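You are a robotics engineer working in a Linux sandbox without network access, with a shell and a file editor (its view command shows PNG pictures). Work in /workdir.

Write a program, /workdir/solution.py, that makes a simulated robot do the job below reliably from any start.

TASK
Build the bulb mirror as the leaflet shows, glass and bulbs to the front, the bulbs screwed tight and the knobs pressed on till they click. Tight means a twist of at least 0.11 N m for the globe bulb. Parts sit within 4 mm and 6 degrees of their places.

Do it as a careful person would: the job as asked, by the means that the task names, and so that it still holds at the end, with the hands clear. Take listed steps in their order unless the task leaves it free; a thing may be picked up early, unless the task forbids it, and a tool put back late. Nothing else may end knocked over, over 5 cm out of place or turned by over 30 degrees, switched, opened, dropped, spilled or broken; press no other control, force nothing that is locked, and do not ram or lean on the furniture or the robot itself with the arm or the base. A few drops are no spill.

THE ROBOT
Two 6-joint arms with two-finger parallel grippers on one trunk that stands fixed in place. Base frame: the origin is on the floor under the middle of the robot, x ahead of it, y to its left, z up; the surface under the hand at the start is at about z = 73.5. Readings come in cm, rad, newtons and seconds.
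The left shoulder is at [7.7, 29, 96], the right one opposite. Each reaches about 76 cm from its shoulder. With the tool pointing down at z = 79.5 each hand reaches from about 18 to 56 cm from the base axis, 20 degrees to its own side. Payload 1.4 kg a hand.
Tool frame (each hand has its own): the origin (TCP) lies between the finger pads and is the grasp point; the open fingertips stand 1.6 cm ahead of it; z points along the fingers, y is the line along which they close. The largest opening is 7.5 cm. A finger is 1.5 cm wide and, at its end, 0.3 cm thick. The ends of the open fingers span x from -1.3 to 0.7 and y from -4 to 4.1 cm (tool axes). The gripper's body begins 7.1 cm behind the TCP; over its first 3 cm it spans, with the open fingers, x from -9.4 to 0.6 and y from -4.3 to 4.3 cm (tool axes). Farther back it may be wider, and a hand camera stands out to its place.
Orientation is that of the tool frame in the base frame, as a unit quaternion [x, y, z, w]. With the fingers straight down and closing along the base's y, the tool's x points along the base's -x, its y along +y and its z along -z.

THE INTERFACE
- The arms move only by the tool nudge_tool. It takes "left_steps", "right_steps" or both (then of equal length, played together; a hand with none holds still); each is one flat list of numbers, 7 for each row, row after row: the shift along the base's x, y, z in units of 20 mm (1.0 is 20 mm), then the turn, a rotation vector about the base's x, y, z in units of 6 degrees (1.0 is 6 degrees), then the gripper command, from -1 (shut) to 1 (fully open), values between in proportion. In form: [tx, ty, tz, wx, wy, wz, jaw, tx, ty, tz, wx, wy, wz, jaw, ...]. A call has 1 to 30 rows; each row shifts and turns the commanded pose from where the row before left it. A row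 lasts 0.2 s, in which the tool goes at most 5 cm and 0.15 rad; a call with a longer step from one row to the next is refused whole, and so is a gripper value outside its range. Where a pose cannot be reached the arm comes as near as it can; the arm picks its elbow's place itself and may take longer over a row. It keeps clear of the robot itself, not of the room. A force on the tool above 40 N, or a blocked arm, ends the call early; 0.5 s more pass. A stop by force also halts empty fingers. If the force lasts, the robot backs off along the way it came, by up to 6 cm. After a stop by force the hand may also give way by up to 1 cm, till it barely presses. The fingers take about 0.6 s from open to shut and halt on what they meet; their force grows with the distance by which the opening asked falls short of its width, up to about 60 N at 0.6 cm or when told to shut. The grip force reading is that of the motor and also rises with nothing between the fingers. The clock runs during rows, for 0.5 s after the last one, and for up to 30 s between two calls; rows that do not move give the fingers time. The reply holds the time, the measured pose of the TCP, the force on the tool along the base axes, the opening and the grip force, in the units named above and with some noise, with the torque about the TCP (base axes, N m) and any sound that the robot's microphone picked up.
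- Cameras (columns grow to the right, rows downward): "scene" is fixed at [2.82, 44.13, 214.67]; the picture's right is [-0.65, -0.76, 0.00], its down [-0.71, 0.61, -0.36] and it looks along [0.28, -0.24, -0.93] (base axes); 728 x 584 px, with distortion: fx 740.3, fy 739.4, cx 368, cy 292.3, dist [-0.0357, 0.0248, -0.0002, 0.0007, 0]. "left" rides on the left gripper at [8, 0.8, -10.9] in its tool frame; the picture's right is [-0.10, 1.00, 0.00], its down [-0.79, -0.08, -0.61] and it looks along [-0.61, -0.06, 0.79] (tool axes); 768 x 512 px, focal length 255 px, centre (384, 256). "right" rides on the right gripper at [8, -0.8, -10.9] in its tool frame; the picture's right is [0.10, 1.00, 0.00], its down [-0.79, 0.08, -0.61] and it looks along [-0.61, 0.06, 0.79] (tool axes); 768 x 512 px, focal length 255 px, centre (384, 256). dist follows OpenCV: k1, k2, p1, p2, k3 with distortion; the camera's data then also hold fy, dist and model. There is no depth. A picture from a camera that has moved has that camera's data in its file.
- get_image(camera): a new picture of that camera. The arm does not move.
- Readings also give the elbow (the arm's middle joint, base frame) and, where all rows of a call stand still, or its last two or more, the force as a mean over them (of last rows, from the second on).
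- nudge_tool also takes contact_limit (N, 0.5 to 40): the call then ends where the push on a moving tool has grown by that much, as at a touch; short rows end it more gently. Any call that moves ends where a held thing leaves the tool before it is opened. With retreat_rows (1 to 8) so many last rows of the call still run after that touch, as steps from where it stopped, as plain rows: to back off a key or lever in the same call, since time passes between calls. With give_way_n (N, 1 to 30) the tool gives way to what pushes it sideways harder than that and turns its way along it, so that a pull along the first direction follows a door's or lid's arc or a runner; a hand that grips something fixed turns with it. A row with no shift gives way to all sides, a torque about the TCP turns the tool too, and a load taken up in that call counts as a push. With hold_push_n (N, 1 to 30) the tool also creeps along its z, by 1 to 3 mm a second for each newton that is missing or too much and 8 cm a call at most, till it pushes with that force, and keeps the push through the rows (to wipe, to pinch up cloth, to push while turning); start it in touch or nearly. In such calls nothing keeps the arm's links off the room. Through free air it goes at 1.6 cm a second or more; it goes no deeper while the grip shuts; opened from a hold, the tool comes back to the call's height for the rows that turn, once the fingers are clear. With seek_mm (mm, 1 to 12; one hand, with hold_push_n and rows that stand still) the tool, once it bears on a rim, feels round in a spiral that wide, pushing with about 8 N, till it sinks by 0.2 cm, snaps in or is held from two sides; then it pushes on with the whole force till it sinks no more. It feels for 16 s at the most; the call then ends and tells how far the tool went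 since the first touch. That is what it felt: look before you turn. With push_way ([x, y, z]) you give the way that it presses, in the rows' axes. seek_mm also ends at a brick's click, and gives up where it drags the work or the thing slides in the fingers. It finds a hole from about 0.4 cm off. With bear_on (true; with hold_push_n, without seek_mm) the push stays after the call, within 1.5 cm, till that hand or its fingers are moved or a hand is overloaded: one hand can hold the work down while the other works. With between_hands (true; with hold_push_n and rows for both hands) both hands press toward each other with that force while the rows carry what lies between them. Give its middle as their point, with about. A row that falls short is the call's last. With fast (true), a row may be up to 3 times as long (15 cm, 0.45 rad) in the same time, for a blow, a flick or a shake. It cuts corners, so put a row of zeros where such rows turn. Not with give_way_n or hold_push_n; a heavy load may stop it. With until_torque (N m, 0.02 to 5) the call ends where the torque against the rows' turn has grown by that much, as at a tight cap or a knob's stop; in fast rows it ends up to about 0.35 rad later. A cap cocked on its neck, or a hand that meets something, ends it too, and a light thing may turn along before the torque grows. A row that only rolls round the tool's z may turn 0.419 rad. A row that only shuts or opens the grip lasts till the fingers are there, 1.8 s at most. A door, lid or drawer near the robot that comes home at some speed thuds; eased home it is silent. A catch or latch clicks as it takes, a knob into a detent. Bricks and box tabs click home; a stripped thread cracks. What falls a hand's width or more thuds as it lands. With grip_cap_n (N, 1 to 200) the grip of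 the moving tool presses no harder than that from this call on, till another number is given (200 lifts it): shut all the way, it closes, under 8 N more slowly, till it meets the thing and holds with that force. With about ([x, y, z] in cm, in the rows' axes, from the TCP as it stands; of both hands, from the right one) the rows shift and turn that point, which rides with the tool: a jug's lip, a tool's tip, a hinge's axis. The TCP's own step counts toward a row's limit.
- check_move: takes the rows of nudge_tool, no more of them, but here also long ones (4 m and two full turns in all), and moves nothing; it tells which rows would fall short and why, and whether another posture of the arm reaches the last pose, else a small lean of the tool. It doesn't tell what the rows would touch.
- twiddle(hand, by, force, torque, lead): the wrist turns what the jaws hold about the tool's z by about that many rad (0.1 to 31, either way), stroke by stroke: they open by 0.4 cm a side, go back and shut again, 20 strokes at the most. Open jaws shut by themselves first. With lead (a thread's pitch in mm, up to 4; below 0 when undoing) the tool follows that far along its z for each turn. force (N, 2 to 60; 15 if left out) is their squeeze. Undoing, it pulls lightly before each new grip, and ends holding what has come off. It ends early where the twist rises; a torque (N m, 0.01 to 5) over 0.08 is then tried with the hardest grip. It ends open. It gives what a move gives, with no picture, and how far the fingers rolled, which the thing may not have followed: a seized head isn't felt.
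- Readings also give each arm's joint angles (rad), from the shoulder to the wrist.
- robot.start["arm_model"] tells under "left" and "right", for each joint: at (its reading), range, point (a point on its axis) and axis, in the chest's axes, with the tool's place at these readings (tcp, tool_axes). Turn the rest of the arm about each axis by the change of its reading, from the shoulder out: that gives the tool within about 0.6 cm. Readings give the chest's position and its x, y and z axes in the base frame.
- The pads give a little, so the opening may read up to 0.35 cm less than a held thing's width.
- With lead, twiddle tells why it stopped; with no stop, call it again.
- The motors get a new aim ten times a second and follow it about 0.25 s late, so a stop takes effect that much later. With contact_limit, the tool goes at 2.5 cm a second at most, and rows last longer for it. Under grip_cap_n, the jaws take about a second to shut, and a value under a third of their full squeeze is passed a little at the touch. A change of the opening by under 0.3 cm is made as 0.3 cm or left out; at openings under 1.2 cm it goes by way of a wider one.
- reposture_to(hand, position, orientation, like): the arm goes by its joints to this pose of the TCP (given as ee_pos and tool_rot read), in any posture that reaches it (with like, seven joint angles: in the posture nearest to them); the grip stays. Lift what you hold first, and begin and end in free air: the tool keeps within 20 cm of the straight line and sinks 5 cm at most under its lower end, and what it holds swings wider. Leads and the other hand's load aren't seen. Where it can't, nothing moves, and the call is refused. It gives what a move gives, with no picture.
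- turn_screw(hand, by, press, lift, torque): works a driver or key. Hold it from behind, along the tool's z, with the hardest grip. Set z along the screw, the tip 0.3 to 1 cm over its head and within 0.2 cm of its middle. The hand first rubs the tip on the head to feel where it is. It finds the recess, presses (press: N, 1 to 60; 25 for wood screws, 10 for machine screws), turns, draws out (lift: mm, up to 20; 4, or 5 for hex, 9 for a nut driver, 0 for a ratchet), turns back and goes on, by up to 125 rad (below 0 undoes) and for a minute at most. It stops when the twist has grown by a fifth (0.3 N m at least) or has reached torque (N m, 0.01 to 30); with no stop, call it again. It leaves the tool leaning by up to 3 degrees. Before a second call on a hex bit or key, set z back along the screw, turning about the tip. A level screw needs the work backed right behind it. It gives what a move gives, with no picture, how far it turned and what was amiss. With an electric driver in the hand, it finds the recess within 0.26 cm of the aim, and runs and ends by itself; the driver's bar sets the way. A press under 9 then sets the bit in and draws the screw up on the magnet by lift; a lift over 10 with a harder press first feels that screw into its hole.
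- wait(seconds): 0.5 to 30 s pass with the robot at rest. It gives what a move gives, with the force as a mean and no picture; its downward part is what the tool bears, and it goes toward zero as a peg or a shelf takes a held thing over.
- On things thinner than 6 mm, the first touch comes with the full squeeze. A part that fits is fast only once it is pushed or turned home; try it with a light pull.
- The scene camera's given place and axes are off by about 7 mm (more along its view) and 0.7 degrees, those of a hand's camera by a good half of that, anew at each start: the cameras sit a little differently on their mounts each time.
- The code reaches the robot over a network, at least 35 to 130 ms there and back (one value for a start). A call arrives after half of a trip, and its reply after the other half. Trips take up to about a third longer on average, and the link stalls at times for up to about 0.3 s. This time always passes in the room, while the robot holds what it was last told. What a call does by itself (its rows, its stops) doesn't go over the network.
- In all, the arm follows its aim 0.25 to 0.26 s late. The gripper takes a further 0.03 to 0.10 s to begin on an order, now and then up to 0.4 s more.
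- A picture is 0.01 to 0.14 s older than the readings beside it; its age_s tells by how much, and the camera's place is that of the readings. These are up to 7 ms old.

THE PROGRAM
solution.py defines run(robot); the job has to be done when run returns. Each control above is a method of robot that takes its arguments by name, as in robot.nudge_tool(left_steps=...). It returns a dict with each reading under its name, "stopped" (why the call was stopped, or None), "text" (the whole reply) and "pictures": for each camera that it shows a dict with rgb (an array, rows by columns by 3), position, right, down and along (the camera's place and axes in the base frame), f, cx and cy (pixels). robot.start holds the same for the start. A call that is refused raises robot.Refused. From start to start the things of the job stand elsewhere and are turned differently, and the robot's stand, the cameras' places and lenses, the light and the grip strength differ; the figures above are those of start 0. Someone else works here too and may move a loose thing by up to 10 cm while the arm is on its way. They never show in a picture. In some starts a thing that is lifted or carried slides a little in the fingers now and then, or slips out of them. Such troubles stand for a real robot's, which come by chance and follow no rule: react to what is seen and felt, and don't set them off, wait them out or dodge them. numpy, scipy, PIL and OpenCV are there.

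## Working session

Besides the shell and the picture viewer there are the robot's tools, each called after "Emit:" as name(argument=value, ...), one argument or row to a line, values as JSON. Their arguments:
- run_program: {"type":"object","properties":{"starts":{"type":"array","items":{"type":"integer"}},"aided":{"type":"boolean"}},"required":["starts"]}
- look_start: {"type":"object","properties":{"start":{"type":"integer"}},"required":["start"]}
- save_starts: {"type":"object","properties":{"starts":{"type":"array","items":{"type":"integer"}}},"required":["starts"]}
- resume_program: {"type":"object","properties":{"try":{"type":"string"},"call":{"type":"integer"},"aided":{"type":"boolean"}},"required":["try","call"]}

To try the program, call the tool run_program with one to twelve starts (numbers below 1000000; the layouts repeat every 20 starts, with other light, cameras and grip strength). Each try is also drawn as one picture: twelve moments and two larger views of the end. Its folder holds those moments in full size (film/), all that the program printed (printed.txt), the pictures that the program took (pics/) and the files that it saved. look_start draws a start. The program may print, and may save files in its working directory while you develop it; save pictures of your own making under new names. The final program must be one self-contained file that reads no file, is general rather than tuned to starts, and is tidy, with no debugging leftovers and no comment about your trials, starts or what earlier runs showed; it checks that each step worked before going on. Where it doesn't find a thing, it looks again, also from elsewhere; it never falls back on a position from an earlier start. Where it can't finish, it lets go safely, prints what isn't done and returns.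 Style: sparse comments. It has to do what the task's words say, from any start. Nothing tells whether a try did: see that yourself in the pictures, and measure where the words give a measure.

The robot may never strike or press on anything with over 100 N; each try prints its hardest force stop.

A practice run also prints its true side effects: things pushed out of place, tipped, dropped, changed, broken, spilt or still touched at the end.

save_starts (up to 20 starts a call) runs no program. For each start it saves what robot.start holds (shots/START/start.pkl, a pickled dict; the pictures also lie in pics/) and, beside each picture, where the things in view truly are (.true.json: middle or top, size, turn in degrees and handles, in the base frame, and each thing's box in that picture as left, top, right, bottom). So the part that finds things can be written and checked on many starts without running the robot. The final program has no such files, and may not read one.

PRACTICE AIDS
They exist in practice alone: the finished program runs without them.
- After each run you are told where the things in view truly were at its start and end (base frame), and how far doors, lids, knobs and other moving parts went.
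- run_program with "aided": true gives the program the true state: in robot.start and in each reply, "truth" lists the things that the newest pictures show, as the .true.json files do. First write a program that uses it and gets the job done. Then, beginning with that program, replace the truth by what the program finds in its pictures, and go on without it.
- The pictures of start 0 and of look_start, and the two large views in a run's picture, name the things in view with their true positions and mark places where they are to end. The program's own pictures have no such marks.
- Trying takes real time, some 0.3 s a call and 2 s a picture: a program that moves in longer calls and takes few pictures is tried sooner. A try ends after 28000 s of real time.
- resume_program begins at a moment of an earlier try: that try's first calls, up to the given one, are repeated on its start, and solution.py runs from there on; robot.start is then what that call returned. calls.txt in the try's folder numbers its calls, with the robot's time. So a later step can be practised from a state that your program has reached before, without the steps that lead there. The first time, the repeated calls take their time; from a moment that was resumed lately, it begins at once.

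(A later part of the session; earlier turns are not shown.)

```bash
cd /workdir; grep -v 'None hardest press of base, trunk or arm so far: [0-9]* N$' runs/022_start5/printed.txt | cut -c1-190 | head -230
```

```text
  found bulb tray [ 36.43 -34.16  73.5 ] -93.0
  found base [39.53 -2.52 73.49] -96.0
  found frame tray [37.87 27.25 73.5 ] -91.0
  look 28 l fr0.87/1/6 ba0.87/1/5
  found rail [40.19 34.92 75.47] -1.0
  found post [29.21 27.2  75.48] -91.0
  found post [29.09 19.48 75.45] -91.0
  look 30 l po0.71/2/2 po0.76/1/1 ra0.74/1/0 fr0.86/1/1 ba0.84/0/1
  found finial [26.   17.19 73.89] 0.0
  found finial [24.01 33.02 73.9 ] 0.0
  look 32 r bu0.81/0/5 bu0.79/0/1 bu0.82/1/1 bu0.64/1/1 bu0.59/1/0 bu0.53/2/1 ba0.78/1/4 pa0.56/2/1
  found knob [ 24.57 -29.97  73.9 ] -0.0
  found knob [ 24.36 -37.07  73.89] 0.0
  look 34 l fr0.80/1/1 ba0.87/2/4 bu0.65/1/1 kn0.77/1/0 bu0.54/2/0 pa0.73/1/0
  look 36 r bu0.53/1/1 ba0.82/2/3 bu0.66/1/2 bu0.61/2/1 bu0.49/1/1 kn0.64/2/1 kn0.86/1/1
checkpoint surveyed 36 t 58.3
STAND [38.79 -2.37] -5.380059652360284 2
SEAT 0 post left
  look 39 l ra0.70/1/3 fr0.81/1/1 po0.81/1/1 po0.75/1/1 ba0.84/1/1
  look 41 l fr0.74/1/1 ra0.69/1/1 po0.74/1/1 po0.78/1/0 ba0.83/1/0
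grasp post 42 [-0.03  0.15 -0.  ] [ 0.06 -0.2  -0.42]
  look 45 l ra0.67/1/2 po0.75/1/1 fr0.83/0/1 ba0.84/0/0 po0.68/1/3
checkpoint fetched 45 t 76.4
  look 48 l po0.69/0/2 bu0.88/2/7 bu0.42/1/1 pa0.72/3/1
  look 51 r ba0.55/2/3 po0.65/2/4 bu0.44/1/1 pa0.39/1/1 po0.52/2/1 fi0.51/0/1 fr0.55/1/1 ra0.50/1/0 fi0.57/1/1
seen 51 d [0.19 0.13 3.43] [ 0.6 -1.1  0.3] sd [0.4 0.4 0.4] F [ 0.69  0.16 -0.6 ] gap 3.56
  look 53 l po0.70/1/0 bu0.36/2/2 bu0.84/2/2 pa0.81/1/1
  look 54 r ba0.60/1/0 po0.46/3/1 bu0.39/1/1 pa0.31/2/1 po0.64/1/0 fr0.55/1/0 fi0.54/1/0 ra0.42/0/0 fi0.62/1/0
near 55 d [-0.09 -0.04  2.36] [ 0.1 -0.   0.3] sd [0.6 0.4 0.5] F [ 0.03 -0.3  -0.3 ] gap 3.56
near 56 d [0.12 0.02 2.38] [ 0.1 -0.5 -0.1] sd [0.7 0.5 0.8] F [ 1.22 -0.19 -1.4 ] gap 3.56
near 57 d [-0.15 -0.11  2.45] [-0.3  0.2  0. ] sd [0.8 0.5 0.9] F [ 0.86  0.38 -2.7 ] gap 3.56
near 58 d [ 0.01 -0.03  2.56] [-0.1 -0.3  0.1] sd [0.8 0.5 0.6] F [ 0.6   0.05 -0.4 ] gap 3.56
checkpoint lined up 58 t 101.1
press 59 d [0.08 0.09 2.31] [ 0.1 -0.8  0.1] sd [0.8 0.5 0.6] F [0.92 0.98 0.2 ] gap 3.56 0.6
press 60 d [-0.03  0.07  2.  ] [ 0.1 -0.6 -0. ] sd [0.8 0.5 0.6] F [-0.82 -2.08  1.4 ] gap 3.56 1.8
press 61 d [-0.1   0.17  1.97] [ 0.3 -0.2  0.2] sd [0.9 0.5 0.6] F [-3.08 -3.68  3.21] gap 3.56 3.6
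press 62 d [-0.12  0.21  1.96] [ 0.7 -0.1  0.6] sd [0.9 0.6 0.7] F [-3.76 -3.84  4.81] gap 3.56 5.2
  look 64 r bu0.40/1/1 pa0.36/1/1 ba0.53/0/2 po0.67/1/0 fr0.62/1/0 fi0.53/1/0 ra0.52/0/0 po0.66/1/8
pressed 64 d [-0.05  0.11  2.11] [ 0.9 -0.2  0.9] sd [0.5 0.5 0.5] F [ 0.57  0.35 -2.4 ] gap 3.56
  look 66 l bu0.88/1/4 bu0.40/1/1 pa0.80/1/1 po0.77/1/4
  look 68 l bu0.47/1/1 pa0.83/1/1 bu0.85/1/1 po0.77/0/2
  look 71 r bu0.92/2/6 po0.59/3/1 pa0.74/1/2 ba0.58/2/1 po0.61/2/0 fr0.52/0/0
seen 71 d [0.27 0.26 3.72] [ 0.6 -0.4 -0.6] sd [0.6 0.5 0.3] F [-0.7  -0.06 -0.7 ] gap 3.56
  look 73 l po0.72/1/0 bu0.41/1/1 bu0.84/2/1 pa0.80/0/0
  look 74 r po0.53/2/0 ba0.55/3/0 pa0.64/1/1 bu0.31/1/1 po0.62/1/0 fr0.53/0/0
near 75 d [-0.12  0.11  2.24] [-0.2  0.1  0.3] sd [0.6 0.5 0.4] F [-1.85 -0.66  0.2 ] gap 3.56
near 76 d [-0.17 -0.01  2.25] [-0.6  0.2  0.3] sd [0.6 0.5 0.6] F [ 0.24  0.72 -2.2 ] gap 3.56
near 77 d [ 0.02 -0.04  2.61] [ 0.   0.1 -0. ] sd [0.8 0.5 0.6] F [ 1.21  1.11 -2.8 ] gap 3.56
checkpoint lined up 77 t 124.1
press 78 d [-0.    0.05  2.51] [ 0.4 -0.3 -0. ] sd [0.8 0.5 0.5] F [-0.98 -0.29 -0.1 ] gap 3.56 2.7
press 79 d [0.16 0.15 2.27] [ 0.4 -0.  -0.1] sd [0.8 0.5 0.6] F [-2.93 -0.95 -0.1 ] gap 3.56 2.7
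press 80 d [ 0.01 -0.02  1.94] [ 0.  0. -0.] sd [0.8 0.6 0.6] F [ 1.11 -0.11 -0.5 ] gap 3.56 2.3
press 81 d [-0.04 -0.02  1.5 ] [-0.2  0.1  0. ] sd [0.9 0.6 0.6] F [-0.99 -0.19  0.  ] gap 3.56 2.8
press 82 d [-0.03 -0.06  1.21] [-0.2  0.1  0.1] sd [0.9 0.6 0.6] F [ 0.11 -0.09 -0.1 ] gap 3.56 2.7
press 83 d [ 0.01 -0.07  0.43] [-0.2 -0.1  0.2] sd [1.  0.6 0.7] F [-1.17 -1.61  0.  ] gap 3.56 2.8
press 84 d [-0.02 -0.02  0.17] [ 0.3 -1.   0.2] sd [1.  0.6 0.7] F [ 0.43 -0.36 -0.3 ] gap 3.56 2.5
press 85 d [0.02 0.03 0.04] [ 0.3 -0.5  0.2] sd [1.1 0.6 0.7] F [-1.65 -1.85  1.5 ] gap 3.56 4.3
press 86 d [-0.02  0.11 -0.01] [0.3 0.2 0.5] sd [1.1 0.6 0.7] F [-4.2  -4.77  4.91] gap 3.56 7.7
  look 88 r pa0.57/0/1 bu0.38/1/1 po0.59/0/0 fr0.59/0/0 ba0.58/1/1 po0.69/1/3
pressed 88 d [-0.05 -0.03  0.02] [0.3 0.3 0.5] sd [1.5 0.6 0.5] F [ 1.32 -1.29 -1.6 ] gap 3.56
  look 91 l ba0.60/1/3 bu0.71/1/2 bu0.49/1/1 pa0.78/1/0 bu0.70/0/1 po0.74/1/3
left 91 d [0.03 0.01 0.01] [-0.3  0.2  0. ] sd [0.3 0.4 0.3] F [ 0.72  0.97 -0.2 ] gap 4.58
checkpoint done 91 t 139.1
SEAT 1 post left
  look 95 l fr0.83/1/2 po0.75/1/1 ra0.77/2/1 ba0.81/2/1
  look 97 l fr0.81/1/1 po0.75/1/1 ra0.79/1/1 ba0.75/2/1
grasp post 99 [0.09 0.04 0.16] [0.03 0.25 0.42]
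   !101 stopped in row 8 (left hand): the held thing left the tool; the commanded pose is now the measured one stopped in row 8 (left hand): the held thing left the tool; the commanded pose 
TROUBLE 101 Lost('the post has slipped from the fingers') send < follow < trace < line < pick < fetch < fill < <lambda>
  look 105 l fi0.74/1/1 fr0.85/2/1 ba0.82/2/0 ra0.72/3/1 po0.64/2/0 bu0.80/1/0 bu0.64/1/0 kn0.78/0/0 bu0.63/1/0 bu0.78/0/0 bu0.73/0/0 kn0.79/0/0
  found post [29.16 19.68 75.39] -91.0
SEAT 1 post left
  look 108 l fr0.81/1/2 ra0.77/3/1 po0.01/0/1 ba0.80/2/1
TROUBLE 108 Lost('the post is not where it was') close_in < seize < pick < fetch < fill < <lambda>
  look 111 l ba0.81/2/1 fr0.74/2/1 po0.02/1/1 fi0.59/1/1 po0.63/0/0 bu0.53/1/0
  look 113 l fi0.71/1/2 fr0.84/2/1 ba0.85/1/0
  found post [25.98 26.02 75.37] -93.0
SEAT 1 post left
  look 116 l fr0.85/1/2 ra0.72/1/1 po0.80/3/1 fi0.66/0/1 ba0.80/1/1
  look 118 l fr0.78/1/1 ra0.74/1/1 po0.75/2/0 fi0.63/0/1 ba0.81/1/0
grasp post 119 [-0.08  0.02  0.12] [ 0.26 -0.04 -0.58]
  look 122 l fr0.80/1/1 ra0.69/1/1 fi0.64/1/1 ba0.82/1/0 po0.69/1/3
checkpoint fetched 122 t 190.5
  look 124 l fr0.75/2/3 ba0.73/1/2 po0.76/1/1 po0.75/2/1 bu0.59/0/1
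  look 127 r ba0.63/1/5 po0.62/2/3 fr0.75/1/1 ra0.71/2/1 fi0.45/0/1
seen 127 d [-0.05  0.09  3.11] [ 0.1  0.3 -0.6] sd [0.5 0.4 0.3] F [ 0.17 -0.79 -0.5 ] gap 3.56
  look 129 l po0.73/1/0 ba0.89/1/2 fr0.42/1/1 po0.67/1/1 bu0.56/0/1
  look 130 r po0.58/2/1 ba0.60/1/0 fr0.65/0/0 ra0.69/2/0 fi0.40/0/1
near 131 d [-0.08  0.01  2.44] [0.  0.2 0.1] sd [0.4 0.4 0.3] F [ 0.28  0.23 -0.3 ] gap 3.56
checkpoint lined up 131 t 207.9
press 132 d [ 0.07 -0.01  2.06] [-0.  -0.3  0.3] sd [0.5 0.5 0.4] F [ 0.76  0.47 -0.4 ] gap 3.56 -0.1
press 133 d [ 0.05 -0.01  1.75] [ 0.1 -0.3  0.5] sd [0.6 0.5 0.5] F [-0.34  0.37 -0.3 ] gap 3.56 0.0
press 134 d [-0.03  0.06  1.51] [ 0.1 -0.3  0.6] sd [0.7 0.6 0.5] F [0.47 0.34 0.1 ] gap 3.56 0.4
press 135 d [0.06 0.   1.12] [ 0.2 -0.5  0.5] sd [0.7 0.6 0.5] F [-0.01  0.1  -0.1 ] gap 3.56 0.2
press 136 d [-0.12  0.08  0.52] [0.3 0.1 0.3] sd [0.8 0.7 0.6] F [-0.92  0.12 -1.8 ] gap 3.56 -1.5
press 137 d [0.   0.04 0.34] [0.3 0.1 0.1] sd [0.8 0.7 0.6] F [-1.01  0.11  0.2 ] gap 3.56 0.5
press 138 d [0.01 0.06 0.02] [0.  0.5 0.1] sd [0.8 0.7 0.7] F [ 0.25 -0.48  1.3 ] gap 3.56 1.6
press 139 d [-0.    0.12 -0.01] [0.6 0.4 0.1] sd [0.9 0.7 0.7] F [-0.8  -3.29  5.  ] gap 3.56 5.3
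press 140 d [ 0.09  0.17 -0.03] [ 0.9  0.5 -0.2] sd [0.9 0.7 0.7] F [-1.87 -4.7   6.1 ] gap 3.56 6.4
press 141 d [ 0.04  0.24 -0.11] [ 0.5  0.3 -0. ] sd [0.9 0.8 0.7] F [ 0.43 -3.58  2.7 ] gap 3.56 3.0
press 142 d [ 0.    0.19 -0.08] [ 0.4  0.1 -0.1] sd [0.9 0.8 0.7] F [ 0.61 -4.37  8.7 ] gap 3.56 9.0
  look 144 r fr0.61/0/0 ra0.65/1/0 ba0.63/0/3 fi0.41/0/1 po0.51/2/8
pressed 144 d [-0.01 -0.03  0.02] [-0.3 -0.3  0.6] sd [1.2 0.6 0.4] F [-0.14 -1.72 -1.2 ] gap 3.56
  look 147 l fr0.70/1/2 ra0.80/2/1 ba0.64/2/2 po0.63/2/1 po0.75/1/3
left 147 d [ 0.   -0.01  0.03] [ 0.3  0.3 -0.2] sd [0.3 0.4 0.2] F [ 0.16  1.43 -1.5 ] gap 4.58
checkpoint done 147 t 225.3
STAND [35.29 -5.54] -49.999999999999986 1
drag left 17 17
  look 151 l fr0.71/1/1 po0.78/1/1 ba0.54/1/1 ra0.83/1/1 po0.68/2/0 pa0.68/1/1
  look 153 l fr0.66/0/1 po0.77/2/1 ba0.56/3/1 ra0.82/1/1 po0.69/2/0 pa0.64/1/1
haul [-3.61 -3.4   0.    0.    0.   -0.77] [-1.   0.6  0.2] [-0.07 -0.35  0.88] 3.56
haul [-3.93 -3.45  0.    0.    0.   -0.66] [-1.2  4.1  0.1] [-0.07 -0.01  0.82] 3.56
haul [-2.6  -2.04  0.    0.    0.   -0.41] [2.2 2.3 0.1] [-0.28 -0.09  1.03] 3.56
haul [-1.86 -0.82  0.    0.    0.   -0.23] [0.7 3.5 1.8] [-0.01  0.13  0.8 ] 3.56
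haul [0.28 0.22 0.   0.   0.   0.04] [ 6.2 -2.2 -5.6] [-0.28 -0.15  0.71] 3.56
haul [ 0.59 -0.06  0.    0.    0.    0.02] [-3.9  6.1  4. ] [0.32 0.26 0.39] 3.56
haul [0.54 0.01 0.   0.   0.   0.02] [-1.6  1.7 -0.8] [-0.05 -0.2   0.44] 3.56
haul [0.44 0.01 0.   0.   0.   0.02] [-2.4  2.6  1.9] [0.1  0.06 0.23] 3.56
  look 167 l bu0.39/1/2 bu0.52/1/1 bu0.58/1/0 bu0.43/1/0 bu0.44/0/0 pa0.61/0/0 bu0.73/0/0 bu0.78/0/0 po0.72/2/7 ba0.60/2/2 po0.44/1/1
SEAT 2 pane right
  look 170 r bu0.51/1/2 bu0.34/1/0 bu0.45/3/0 pa0.53/3/1 bu0.39/2/0 bu0.48/2/0 bu0.73/2/1 bu0.47/2/1 kn0.51/1/0 kn0.67/1/1 po0.56/1/0 ba0.72/2/0
  look 172 r bu0.45/1/1 pa0.44/2/1 bu0.35/1/0 bu0.38/1/0 po0.56/1/0 bu0.43/1/0 bu0.51/2/0 kn0.63/0/0 kn0.68/0/1 bu0.54/2/0 bu0.46/1/0 ba0.74/1/0 po0.58/0/0
grasp pane 174 [-0.01  0.    0.07] [ 0.12  0.11 -0.15]
  look 177 r bu0.54/1/2 bu0.35/1/0 bu0.46/2/0 bu0.67/2/0 bu0.37/1/0 bu0.52/2/0 bu0.49/1/0 po0.55/1/0 kn0.70/1/0 kn0.70/1/0 ba0.79/1/0 pa0.66/1/5
checkpoint fetched 177 t 275.0
  look 179 r ba0.80/1/2 bu0.52/2/1 po0.34/1/0 fi0.60/1/1 fr0.76/1/0 pa0.68/1/4
  look 182 l fi0.77/1/1 ba0.81/1/1 po0.71/1/1 fr0.89/0/1 po0.39/0/0 fi0.65/1/1 ra0.76/1/0 bu0.85/1/0 kn0.81/1/0 bu0.58/1/0 bu0.84/1/0 bu0.70/0/0 bu0.50/0/0 bu0.48/1/0 pa0.64/2/4
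seen 182 d [-0.09 -0.1  17.53] [-0.1  0.3  0.3] sd [0.4 0.7 0.9] F [ 1.08 -0.3  -1.8 ] gap 0.35
  look 184 l pa0.88/1/4 po0.66/2/2 fr0.89/1/1 ra0.79/1/0 ba0.86/1/0 fi0.62/1/0 fi0.70/0/0
seen 184 d [-0.07 -0.16 17.5 ] [-0.1  0.1  0.6] sd [0.4 0.4 0.8] F [-0.18  0.7  -1.3 ] gap 0.35
  look 186 r pa0.69/1/1 ba0.82/1/1 po0.43/1/0 bu0.45/1/1 fi0.63/0/0 fr0.72/0/0 fi0.63/0/0
  look 187 l po0.62/2/0 ba0.86/1/0 fr0.84/1/0 ra0.78/1/0 pa0.80/1/2 fi0.75/0/0 fi0.62/0/0
near 188 d [-0.05  0.24 16.29] [ 0.5  0.  -0. ] sd [0.5 0.6 0.8] F [-1.27  1.28  0.1 ] gap 0.35
near 189 d [-0.19  0.01 16.25] [ 0.1  0.3 -0.2] sd [0.6 0.7 0.9] F [-0.42 -0.02 -1.  ] gap 0.35
near 190 d [ 0.19 -0.14 16.39] [-0.3 -0.3  0.2] sd [0.9 0.7 1. ] F [ 0.17 -0.56 -2.9 ] gap 0.35
near 191 d [ 0.07  0.11 16.23] [-0.  -0.1 -0. ] sd [0.7 0.7 0.9] F [-1.44  0.49 -0.6 ] gap 0.35
checkpoint lined up 191 t 299.4
press 192 d [-0.01  0.05 15.89] [ 0.1 -0.1  0.1] sd [0.7 0.8 1. ] F [-0.83  0.88 -0.1 ] gap 0.35 0.5
press 193 d [-0.02  0.01 15.51] [ 0.2 -0.1  0.2] sd [0.8 0.8 1. ] F [-1.33 -0.29 -0.2 ] gap 0.35 0.4
press 194 d [-0.07 -0.03 15.22] [0.3 0.3 0.3] sd [0.9 0.9 1. ] F [-1.5   0.27 -0.3 ] gap 0.35 0.3
press 195 d [-0.02 -0.08 14.88] [0.3 0.1 0.4] sd [0.9 0.8 0.9] F [ 0.4   0.45 -0.3 ] gap 0.35 0.3
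press 196 d [ 0.   -0.07 12.35] [-0.1 -0.   0.4] sd [1.  1.  1.1] F [-2.51  0.64  0.1 ] gap 0.35 0.7
press 197 d [-0.01  0.01  9.92] [-0.1 -0.2  0. ] sd [1.1 1.  1.2] F [-1.89 -0.46 -0.7 ] gap 0.35 -0.1
press 198 d [-0.    0.02  7.43] [-0.4  0.1 -0.4] sd [1.2 1.1 1.2] F [-1.72 -1.01 -0.5 ] gap 0.35 0.1
press 199 d [0.02 0.1  5.04] [ 0.1  0.2 -0.4] sd [1.3 1.1 1.2] F [ 0.63  0.11 -0.7 ] gap 0.35 -0.1
press 200 d [0.05 0.01 2.45] [ 0.3 -0.2 -0.3] sd [1.3 1.1 1.2] F [ 0.9  0.4 -0.5] gap 0.35 0.1
press 201 d [ 0.08 -0.05  0.5 ] [-0.2 -0.3  0. ] sd [1.4 1.1 1.1] F [-1.07  0.15 -0.8 ] gap 0.35 -0.2
press 202 d [-0.12 -0.04  0.13] [-0.1  0.2  0.1] sd [1.4 1.2 1.2] F [0.68 0.46 3.3 ] gap 0.35 3.9
press 203 d [-0.12 -0.02  0.05] [-0.1  0.4  0.1] sd [1.4 1.2 1.2] F [ 2.42 -0.15  6.9 ] gap 0.35 7.5
  look 205 l fr0.85/0/0 ra0.79/1/0 fi0.69/0/0 ba0.86/0/1 fi0.66/0/0 po0.62/2/1 pa0.82/0/7
pressed 205 d [-0.07 -0.06  0.11] [-0.   0.5 -0.2] sd [4.6 1.8 4.5] F [-0.63 -0.1   0.1 ] gap 0.35
  look 208 r ba0.71/2/2 bu0.51/2/2 po0.57/3/3 po0.60/1/1 fi0.63/1/1 pa0.56/1/3 fr0.77/1/0 fi0.57/0/0 ra0.71/1/0
left 208 d [-0.06  0.03 -0.03] [0.5 0.3 0.3] sd [0.4 0.6 1.8] F [ 1.08 -0.29 -0.8 ] gap 1.36
checkpoint done 208 t 322.4
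STAND [47.29 -1.54] 3.508354649267438e-15 11
drag left 19 19
  look 211 l ba0.50/1/3 po0.75/2/1 po0.59/1/1 pa0.87/1/2
  look 213 l ba0.58/1/2 po0.77/1/0 pa0.82/0/1 po0.56/1/0
haul [11.78  4.36  0.    0.    0.    0.85] [ 0.  -4.6 -2.6] [ 0.   -0.15 -1.03] 3.56
haul [11.24  4.23  0.    0.    0.    0.76] [-21.4   0.4  10.3] [ 0.37 -0.37 -1.68] 3.59
   !218 stopped in row 11 (left hand): the held thing left the tool; the commanded pose is now the measured one stopped in row 11 (left hand): the held thing left the tool; the commanded pos
haul [8.2  4.38 0.   0.   0.   0.54] [-0.3 -0.1  0.4] [0.01 0.03 0.01] 0.0
  look 222 l fr0.59/1/2 ra0.83/4/2 po0.14/4/6 ba0.28/5/17 pa0.16/3/10 po0.19/1/19
  look 224 l fr0.73/3/3 bu0.22/0/1 bu0.16/0/1 bu0.19/1/1 bu0.04/0/1 bu0.42/1/1 po0.31/3/14 ba0.27/3/12 po0.57/5/11
TROUBLE 224 Lost('the base is not where it was') drag < relocate < fill < <lambda>
  look 227 l fr0.70/1/2 po0.21/3/2 ba0.10/1/7 po0.34/2/16
  look 229 l fi0.75/2/1 fr0.73/1/1 ra0.88/1/1 bu0.74/3/1 kn0.85/1/0 bu0.17/0/0 bu0.31/1/0 bu0.77/1/0 kn0.89/0/0 bu0.02/0/0 bu0.57/0/0
  look 231 l fi0.68/1/1 fr0.82/2/1 ra0.78/2/0 fi0.71/0/0
  look 234 r bu0.60/3/2 bu0.80/1/0 bu0.84/0/0 bu0.67/1/0 bu0.70/1/0 bu0.45/1/0 kn0.78/1/0 bu0.44/1/0 kn0.91/0/0
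  look 236 l fi0.68/1/1 fr0.73/2/1 ra0.84/0/1 bu0.80/2/1 fi0.66/0/0 kn0.81/0/0 bu0.48/1/0 bu0.43/2/0 bu0.82/0/0 kn0.90/0/0 bu0.73/1/0 bu0.58/0/0 bu0.54/1/0
  look 239 l fr0.71/2/2 ra0.71/2/1 bu0.20/1/1
  look 241 r bu0.87/1/1 kn0.73/0/0 bu0.65/1/0 kn0.76/0/0 bu0.58/0/0
  look 243 l fr0.64/1/1 fi0.41/1/1 ra0.71/1/0 fi0.60/1/0 bu0.41/1/1
  look 245 l ra0.71/3/2 fr0.53/1/0 fi0.73/1/1
  look 247 r bu0.86/2/3 bu0.42/1/1
  look 249 l ra0.60/2/1 fr0.56/1/0 fi0.68/1/0 fi0.70/0/1
  look 251 l ra0.63/1/1 fr0.74/1/1 fi0.67/1/0 fi0.69/0/0
  look 253 r bu0.57/2/1 bu0.78/2/0 bu0.63/1/0 kn0.81/0/0 bu0.79/1/0 bu0.76/1/0 kn0.88/0/0 bu0.63/1/0 bu0.60/0/0 fr0.42/1/1
TROUBLE 253 Failed('the base cannot be found') recover
STAND [54.93  2.28] 23.213705411805744 11
SEAT 3 rail left
  look 256 l ra0.72/4/1 fr0.47/1/1
  look 258 l ra0.69/1/1 fr0.48/1/1
grasp rail 259 [-0.08 -0.01  0.05] [-0.36 -0.1   0.39]
  look 262 l fr0.68/2/1 ra0.55/2/3
checkpoint fetched 262 t 428.0
  look 265 l ra0.78/1/1 fr0.56/1/1
  look 268 r ra0.60/2/3
seen 268 d [ 0.8  -0.23  6.89] [ 1.4 -3.4 -1.2] sd [3.7 3.9 1. ] F [-0.61 -1.15 -0.2 ] gap 3.54
  look 270 r ra0.62/2/2
seen 270 d [ 0.81 -0.24  6.92] [ 1.4 -3.3 -1.2] sd [3.7 3.9 0.9] F [-0.12 -0.28 -0.5 ] gap 3.54
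TROUBLE 270 Lost('the base is not where it was') line_up < fit < fill < <lambda>
  look 273 r ra0.63/2/1 fr0.01/0/1 ba0.07/3/5
  look 275 r bu0.49/1/2 bu0.60/3/1 bu0.83/1/0 kn0.85/2/1 bu0.74/1/0 bu0.28/1/0 bu0.36/0/0 ba0.09/4/4
  look 277 l ra0.76/1/1 fr0.58/1/1 ba0.10/1/6
  look 280 r ra0.63/1/2 fr0.77/3/1 ba0.17/1/5
seen 280 d [-0.01 -0.05  5.86] [-0.1  0.3  0.5] sd [3.7 4.1 0.9] F [-1.13  0.92 -0.7 ] gap 3.54
  look 282 r ra0.61/2/3 ba0.16/2/5
seen 282 d [-0.03 -0.02  5.88] [-0.   0.1  0.8] sd [3.7 4.1 0.9] F [-1.41 -0.48 -1.  ] gap 3.54
TROUBLE 282 Lost('the base is not where it was') line_up < fit < fill < <lambda>
  look 284 r ra0.61/1/1 fr0.01/0/1 fi0.01/0/1 ba0.10/4/5
  look 286 r bu0.62/1/2 bu0.73/3/1 bu0.70/1/1 bu0.69/1/1 fr0.01/0/1
  look 288 r bu0.49/2/1 bu0.80/1/0 bu0.81/1/0 bu0.62/0/0 ra0.59/2/3 bu0.71/1/0 bu0.75/1/0
  look 290 r kn0.87/1/2 bu0.73/2/1 bu0.61/1/0 kn0.86/0/1 fi0.57/3/2 fr0.23/1/0
  look 292 r bu0.44/1/1 bu0.82/1/0 bu0.75/0/0 kn0.70/0/0
   !293 stopped in row 17 (right hand): the force on the tool passed its limit at 43 N (the readings are from after the stop); the commanded pose is now the measured one stopped in row 17 (r
   !294 stopped in row 4 (right hand): the force on the tool passed its limit at 40 N (the readings are from after the stop); the commanded pose is now the measured one stopped in row 4 (rig
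   !295 stopped in row 3 (right hand): the force on the tool passed its limit at 40 N (the readings are from after the stop); the commanded pose is now the measured one stopped in row 3 (rig
  look 297 r fi0.78/1/2 fr0.09/0/1
  look 298 r fi0.81/0/1 fr0.09/0/1
  look 301 r fi0.01/0/3 ra0.52/1/2 fr0.21/0/2 fi0.01/0/2
  look 303 r bu0.78/1/1 fr0.38/1/1
  look 306 r ra0.05/1/2 fr0.48/2/2 fi0.62/1/1
  look 308 r bu0.23/2/2 ra0.41/2/1
  look 310 r bu0.08/1/2 bu0.06/1/1 bu0.17/2/2 bu0.01/0/2 bu0.17/2/2 bu0.07/2/2 bu0.02/0/3
  look 311 r bu0.09/2/2 bu0.04/1/1 bu0.16/2/2 bu0.01/0/2 bu0.20/2/2 bu0.06/2/2 bu0.02/0/3
TROUBLE 311 Failed('the base cannot be found') recover
  look 313 l ra0.75/1/1 fr0.60/2/1
  look 316 r ra0.46/2/3
seen 316 d [-0.03  0.1   6.32] [ 0.5 -0.2  0.3] sd [3.7 4.1 0.9] F [-1.37 -1.15 -0.2 ] gap 3.54
  look 318 r ra0.53/1/2
seen 318 d [-0.01  0.1   6.33] [ 0.4 -0.1  0.3] sd [3.7 4.1 0.9] F [-1.28  0.56 -0.9 ] gap 3.54
TROUBLE 318 Lost('the base is not where it was') line_up < fit < fill < <lambda>
   !319 stopped in row 20 (right hand): the arm was blocked (forearm on something outside); the commanded pose is now the measured one the right forearm leant on something, up to 46 N | hard
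   !320 stopped in row 4 (right hand): the arm was blocked (forearm on something outside); the commanded pose is now the measured one the right forearm leant on something, up to 46 N | harde
   !321 stopped in row 3 (right hand): the arm was blocked (forearm on something outside); the commanded pose is now the measured one the right forearm leant on something, up to 33 N | harde
   !322 stopped in row 4 (right hand): the arm was blocked (forearm on something outside); the commanded pose is now the measured one the right forearm leant on something, up to 36 N | harde
   !323 stopped in row 4 (right hand): the arm was blocked (forearm on something outside); the commanded pose is now the measured one the right forearm leant on something, up to 45 N | harde
   !324 stopped in row 3 (right hand): the arm was blocked (forearm on something outside); the commanded pose is now the measured one the right forearm leant on something, up to 45 N | harde
   !325 stopped in row 4 (right hand): the arm was blocked (forearm on something outside); the commanded pose is now the measured one the right forearm leant on something, up to 44 N | harde
```

View /workdir/runs/022_start5/film.png

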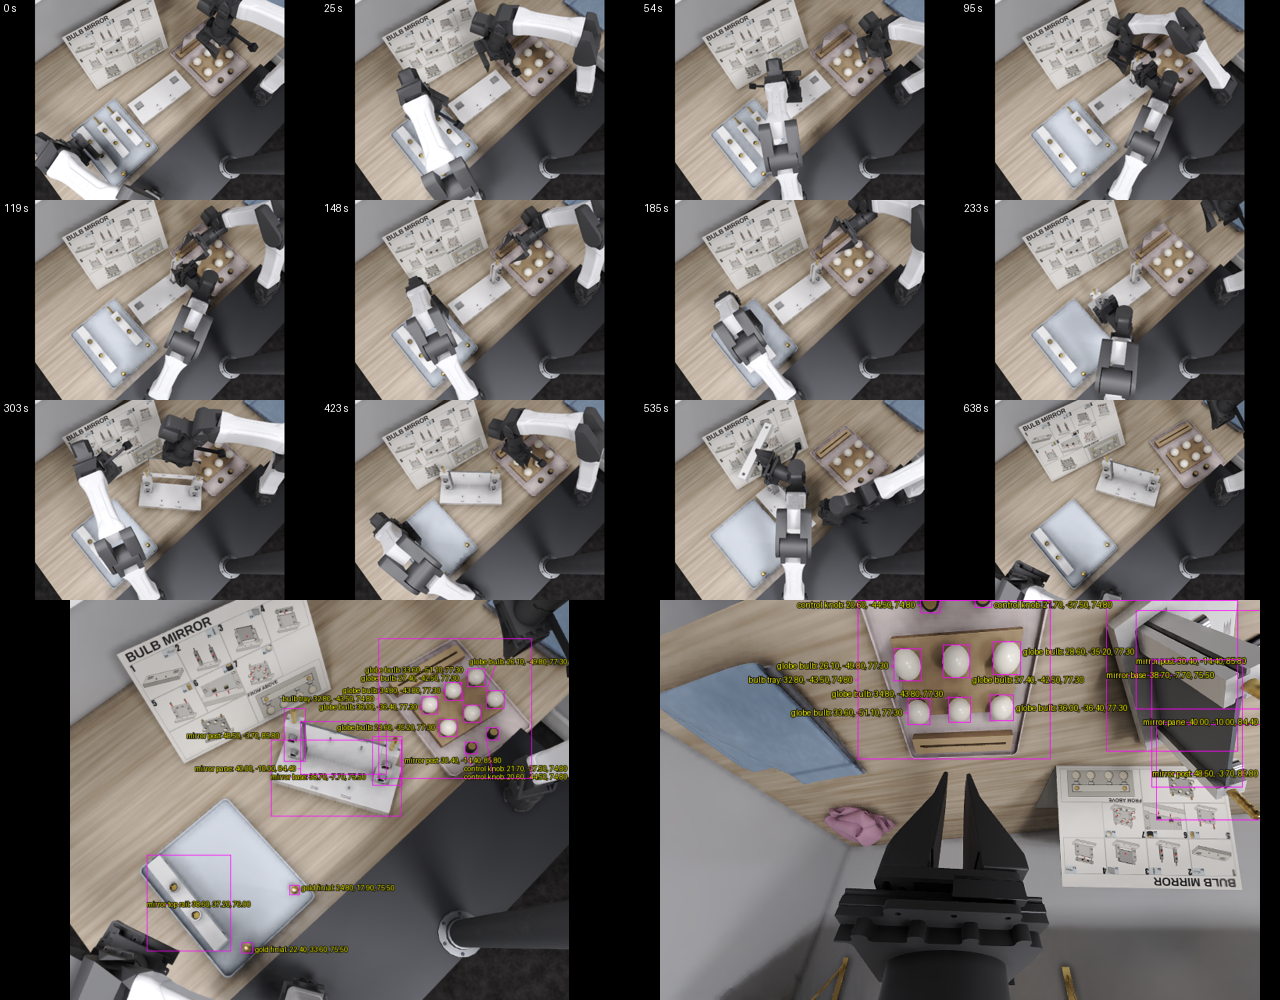

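```bash
cd /workdir; wc -l src/*.py; cat src/k_build.py
```

```text
   182 src/a_geom.py
   224 src/b_shape.py
   323 src/c_see.py
    98 src/d_arm.py
   277 src/e_rig.py
   161 src/f_find.py
   189 src/g_grasp.py
   260 src/h_plan.py
   275 src/i_hands.py
   208 src/j_fit.py
   253 src/k_build.py
  2450 total


# ---------------------------------------------------------------- the job

OVERVIEWS = [(29, 36, 103, 5, 12, 0), (30, 12, 102, -25, 12, 0), (34, 24, 103, -10, 24, 0), (38, 14, 98, -25, 6, -45),
             (33, 46, 98, 20, 5, -30), (26, 28, 99, 0, 5, 0), (36, 40, 102, 10, 24, 20)]


class Builder(Fitter):
    """Works through the leaflet."""

    def __init__(self, robot):
        super().__init__(robot)
        self.served = []

    def overview(self):
        """Finds the trays and the base from high above."""
        large = [self.bulb_tray, self.base, self.frame_tray]
        self.hazards = [fixed_box((17, -100, 0), (150, 100, TABLE + 17.5)), fixed_box((55, -100, 0), (150, 100, 140))]
        for arm in self.belief.arms:
            self.look_at_fingers(View(arm, self.robot.start['pictures'][arm.name]['rgb']))
            self.park(arm)
        for k, (x, y, z, yaw, pitch, roll) in enumerate(OVERVIEWS):
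            for arm in self.belief.arms:
                self.travel(arm, tool((x, y * arm.side + 4, z), yaw * arm.side, pitch, roll * arm.side))
                view = self.picture(arm)
                self.look_at_fingers(view)
                self.belief.observe(view)
                for thing in large:
                    if not thing.known and self.find(view, thing) and thing is self.bulb_tray:
                        self.unpack(view)
                self.note('overview', view)
            self.belief.soften(0.15)
            if k and all(thing.known for thing in large):
                self.hazards = []
                return
        raise Failed(f'the {next(thing.kind for thing in large if not thing.known)} is nowhere to be seen')

    def unpack(self, view):
        """The bulbs and the pane come in holders on their tray."""
        self.belief.put(self.belief.add('pane'), self.bulb_tray, PANE_SLOT, spread((0.25, 0.1, 0.05), (0.7, 0.2, 0.3)))
        for nest in NESTS:
            bulb = self.belief.add('bulb')
            self.belief.put(bulb, self.bulb_tray, nest, spread(0.08, (1.5, 1.5, 0)), nest @ PIVOT)
        self.belief.observe(view, self.group(self.bulb_tray))

    def survey(self):
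        """Finds all parts. The arms keep to the strip of table that the trays take up."""
        self.overview()
        (x, right, _), left = self.bulb_tray.pose()[:3, 3], self.frame_tray.pose()[1, 3]
        self.front_edge, self.middle = x - 17, (left + right) / 2
        self.area = np.array([(x - 18, right - 24), (x + 20, left + 22)])
        self.room = np.array([TABLE_BOX, fixed_box((0, -100, 0), (30, 100, 30), move(x + 20.5, 0, TABLE) @ ry(30)),
                              fixed_box((x + 28, -100, 105), (150, 100, 140))])
        for tray, kinds, spot in ((self.frame_tray, ('rail', 'post', 'post'), (0, 0, 0)),
                                  (self.frame_tray, ('finial', 'finial'), (6, -10, 0)),
                                  (self.bulb_tray, ('knob', 'knob'), (0, -9, 0))):
            self.seek([self.belief.add(kind) for kind in kinds], apply(tray.pose(), spot), 30)
        for arm in self.belief.arms:
            self.look_over(arm, self.base, (22, 32))

    def seek(self, wanted, near, radius, height=6):
        """Searches the table for things, outward from a place and from ever new viewpoints."""
        cells = np.stack(grid(*[np.arange(a + 2, b, 3) for a, b in self.area.T], [TABLE + 3.5]), 1)
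        need = np.exp(-norm(cells[:, :2] - near[:2]) / 10)
        self.hazards = [fixed_box((-radius, -radius, 0), (radius, radius, height), move(*near[:2], TABLE))]
        try:
            for _ in range(12):
                target = cells[need.argmax()]
                arm = min(self.free_arms(), key=lambda a: norm(a.shoulder[:3, 3] - target) + self.belief.rng.normal(0, 4))
                reach = 8 if wanted[0].kind in SMALL else 13
                self.watch(arm, cells[norm(cells - target) < reach], near=(14 + reach, 22 + reach), rate=lambda u: 2 * u[:, 2])
                view = self.look(arm)
                for thing in wanted:
                    if not thing.known and not self.find(view, thing):
                        break
                else:
                    return True
                uv, depth = project(view.arm.camera(), cells)
                need[(sample(view.mask, uv) == 0) & (depth > 0) & (depth < 35)] *= 0.3
                need[norm(cells - target) < 5] *= 0.5
            return False
        finally:
            self.hazards = []

    def back_off(self):
        """Opens the empty hands and draws them out of tight places."""
        for arm in self.free_arms():
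            if arm.jaw < -0.9:
                self.grip(arm, arm.gap + 1.2)
            arm.anchor()
            ways = [move(Z * up) @ arm.pose() @ move(0, 0, -back) for up, back in ((0, 0), (0, 4), (4, 0), (3, 3), (7, 2))]
            free = self.clearance(arm, arm.solve(np.array(ways)), self.obstacles(arm))
            if free[0] < 2 and free.max() > free[0] + 0.5:
                self.line(arm, ways[free.argmax()])

    def recover(self, thing, dropped):
        """Finds a thing again that was moved or has fallen."""
        seat = next((seat for seat in self.seats if seat.thing is thing), None)
        place, group = thing.pose()[:3, 3], self.group(thing)
        thing.known = not dropped
        self.back_off()
        arm = min(self.free_arms(), key=lambda a: norm(a.shoulder[:3, 3] - place))
        for _ in range(0 if dropped else 1 + bool(seat) + (thing.kind not in PATTERNS)):
            if self.look_over(arm, thing):
                if seat and not (seat.done and self.in_seat(self.view, seat)):
                    seat.done, seat.thing = False, None
                    self.belief.put(thing, None, thing.pose(), spread(0.1, 1))
                return
        if seat:
            seat.done, seat.thing = False, None
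        for member in group:
            member.known = False
        if thing.kind not in PATTERNS or not self.seek([thing], place, 14, 27 if len(group) > 1 else 6):
            raise Failed(f'the {thing.kind} cannot be found')
        for member in group:
            member.known = True

    def move_tray(self, tray, goal):
        """Slides a tray straight along its length, with all that lies on it."""
        self.homes.setdefault(tray, tray.pose())
        for _ in range(2):
            start = level(tray.pose())
            shift = apply(inv(start), goal[:3, 3])[1]
            if abs(shift) > 1.0:
                self.load_trays()
                self.drag(tray, start @ move(0, np.linspace(0, shift, int(abs(shift) / 0.6) + 2), 0))

    def restore(self, tray):
        self.persist(lambda: self.move_tray(tray, self.homes[tray]), lambda: self.offset(tray) < 2.8, 3)

    def relocate(self, seat):
        """Moves the base to where the hands can work on it, clearing small parts out of its way."""
        way, served = self.choose_stand([s for s in self.seats[self.seats.index(seat):] if not s.done])
        self.note('stand', way[-1][:2, 3], heading(way[-1][:3, 1]), len(served))
        swept = [self.base.boxes(T) for T in way]
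        for thing in self.loose('knob', 'finial') * (len(way) > 1):
            if room_for(thing.pose(), thing.shape.probes, np.vstack(swept)) < 0.8:
                arm = max(self.free_arms(), key=lambda a: (rate_picks(self, a, thing) - HANDLING[thing.kind].costs).max())
                self.relay(arm, thing, avoid=swept)
        for slack in (0.3, 1.0, 1.2, 1.5, 2.0):
            left = difference(way[-1], self.base.pose())
            rest = self.drag_way(way[-1], []) if norm(left[:2]) > slack or abs(left[5]) > 3 * slack * DEG else None
            if rest is not None:
                self.drag(self.base, rest)
        self.served = served

    def fill(self, seat):
        """Does one step of the leaflet, from whatever state the last attempt has left."""
        for arm in self.belief.arms:
            if self.held(arm):
                try:
                    return self.fit(arm, seat, self.held(arm))
                except NoPlan:
                    self.put_back(arm)
        if not self.loose(seat.kind):
            raise Failed(f'a {seat.kind} is missing')
        self.load_trays()
        choice = self.choose_part(seat) if seat in self.served else None
        for _ in range(2):
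            if choice is None:
                self.relocate(seat)
                choice = self.choose_part(seat)
        if choice is None:
            raise NoPlan(f'no hand can fit the {seat.kind}')
        thing, arm, merit = choice
        self.note('seat', self.seats.index(seat), seat.kind, arm.name)
        if pull := self.tray_pull(thing, arm, merit):
            self.move_tray(thing.parent, thing.parent.pose() @ move(0, -pull, 0))
        self.fetch(arm, thing, merit)
        self.note('fetched')
        self.fit(arm, seat, thing)

    def put_back(self, arm):
        """Lays a held part down where it came from, or on a free spot."""
        thing, rng = self.held(arm), self.belief.rng
        how, poses = HANDLING[thing.kind], [thing.origin]
        if thing.kind not in ('pane', 'bulb'):
            spots = np.c_[rng.uniform(self.area[0] + 4, self.area[1] - 4, (300, 2)), np.zeros(300)]
            spots[:, 2] = self.floor_at(spots)
            poses += list(move(spots) @ rz(rng.uniform(0, 360, 300)) @ PATTERNS[thing.kind][0].rests[0])
        boxes = self.obstacles(arm, other_arm=False)
        free = room_for(move(Z * 0.5) @ np.array(poses), thing.shape.probes, boxes) > 0.3
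        poses = (np.array(poses)[free | (np.arange(len(poses)) == 0)][:, None] @ how.twins).reshape(-1, 4, 4)
        T = poses @ inv(thing.local)
        ease = comfort(self, arm, stack(T, move(Z * 2.5) @ T, T @ move(0, 0, -3.5)), boxes, arm.gap + 1.2)
        if ease.max() < 0:
            raise NoPlan(f'there is no place to put the {thing.kind} down')
        self.put_down(arm, thing, poses[(ease > 0).argmax()])

    def persist(self, task, done, tries=7):
        """Repeats a task, dealing with what went wrong, until it is done."""
        lost = None
        for _ in range(tries):
            try:
                if lost:
                    thing, dropped, lost = lost.thing, lost.dropped, None
                    self.recover(thing, dropped)
                if not done():
                    task()
            except Lost as trouble:
                lost = trouble
                self.note('trouble', trouble)
            except Failed as trouble:
                self.note('trouble', trouble)
                self.back_off()
            if done() and not lost:
                return True
        return False

    def inspect(self):
        """Looks the finished mirror over; raises Lost for a part that isn't in its place."""
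        unseen = [seat for seat in self.seats if seat.done]
        for k in range(6):
            if k > 1 and not unseen:
                return
            arm = self.belief.arms[k % 2]
            points = [apply(self.seat_pose(s), Z * (1 if s.kind in SMALL else 2)) for s in unseen or self.seats]
            front = -self.base.pose()[:3, 1]
            self.watch(arm, np.array(points) + 2.5 * front, near=(22, 32), rate=lambda u: u @ front)
            view = self.look(arm)
            unseen = [seat for seat in unseen if not self.in_seat(view, seat)]
        if unseen:
            raise Lost(unseen[0].thing)

    def build(self):
        self.survey()
        self.note('surveyed')
        self.assemble()

    def assemble(self):
        for _ in range(2):
            for seat in self.seats:
                if not self.persist(lambda: self.fill(seat), lambda: seat.done) and seat.kind not in SMALL:
                    return
                if seat.kind in ('pane', 'rail'):
                    self.restore(self.bulb_tray if seat.kind == 'pane' else self.frame_tray)
                self.note('done')
            self.persist(self.inspect, lambda: False, 1)
            if all(seat.done for seat in self.seats):
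                return

    def stand_down(self):
        """Puts down what is held and takes the hands clear."""
        for arm in self.belief.arms:
            self.persist(lambda: self.put_back(arm), lambda: not self.held(arm), 2)
        for tray in self.trays:
            self.restore(tray)
        for arm in self.free_arms():
            try:
                self.park(arm)
            except Failed:
                self.back_off()
```

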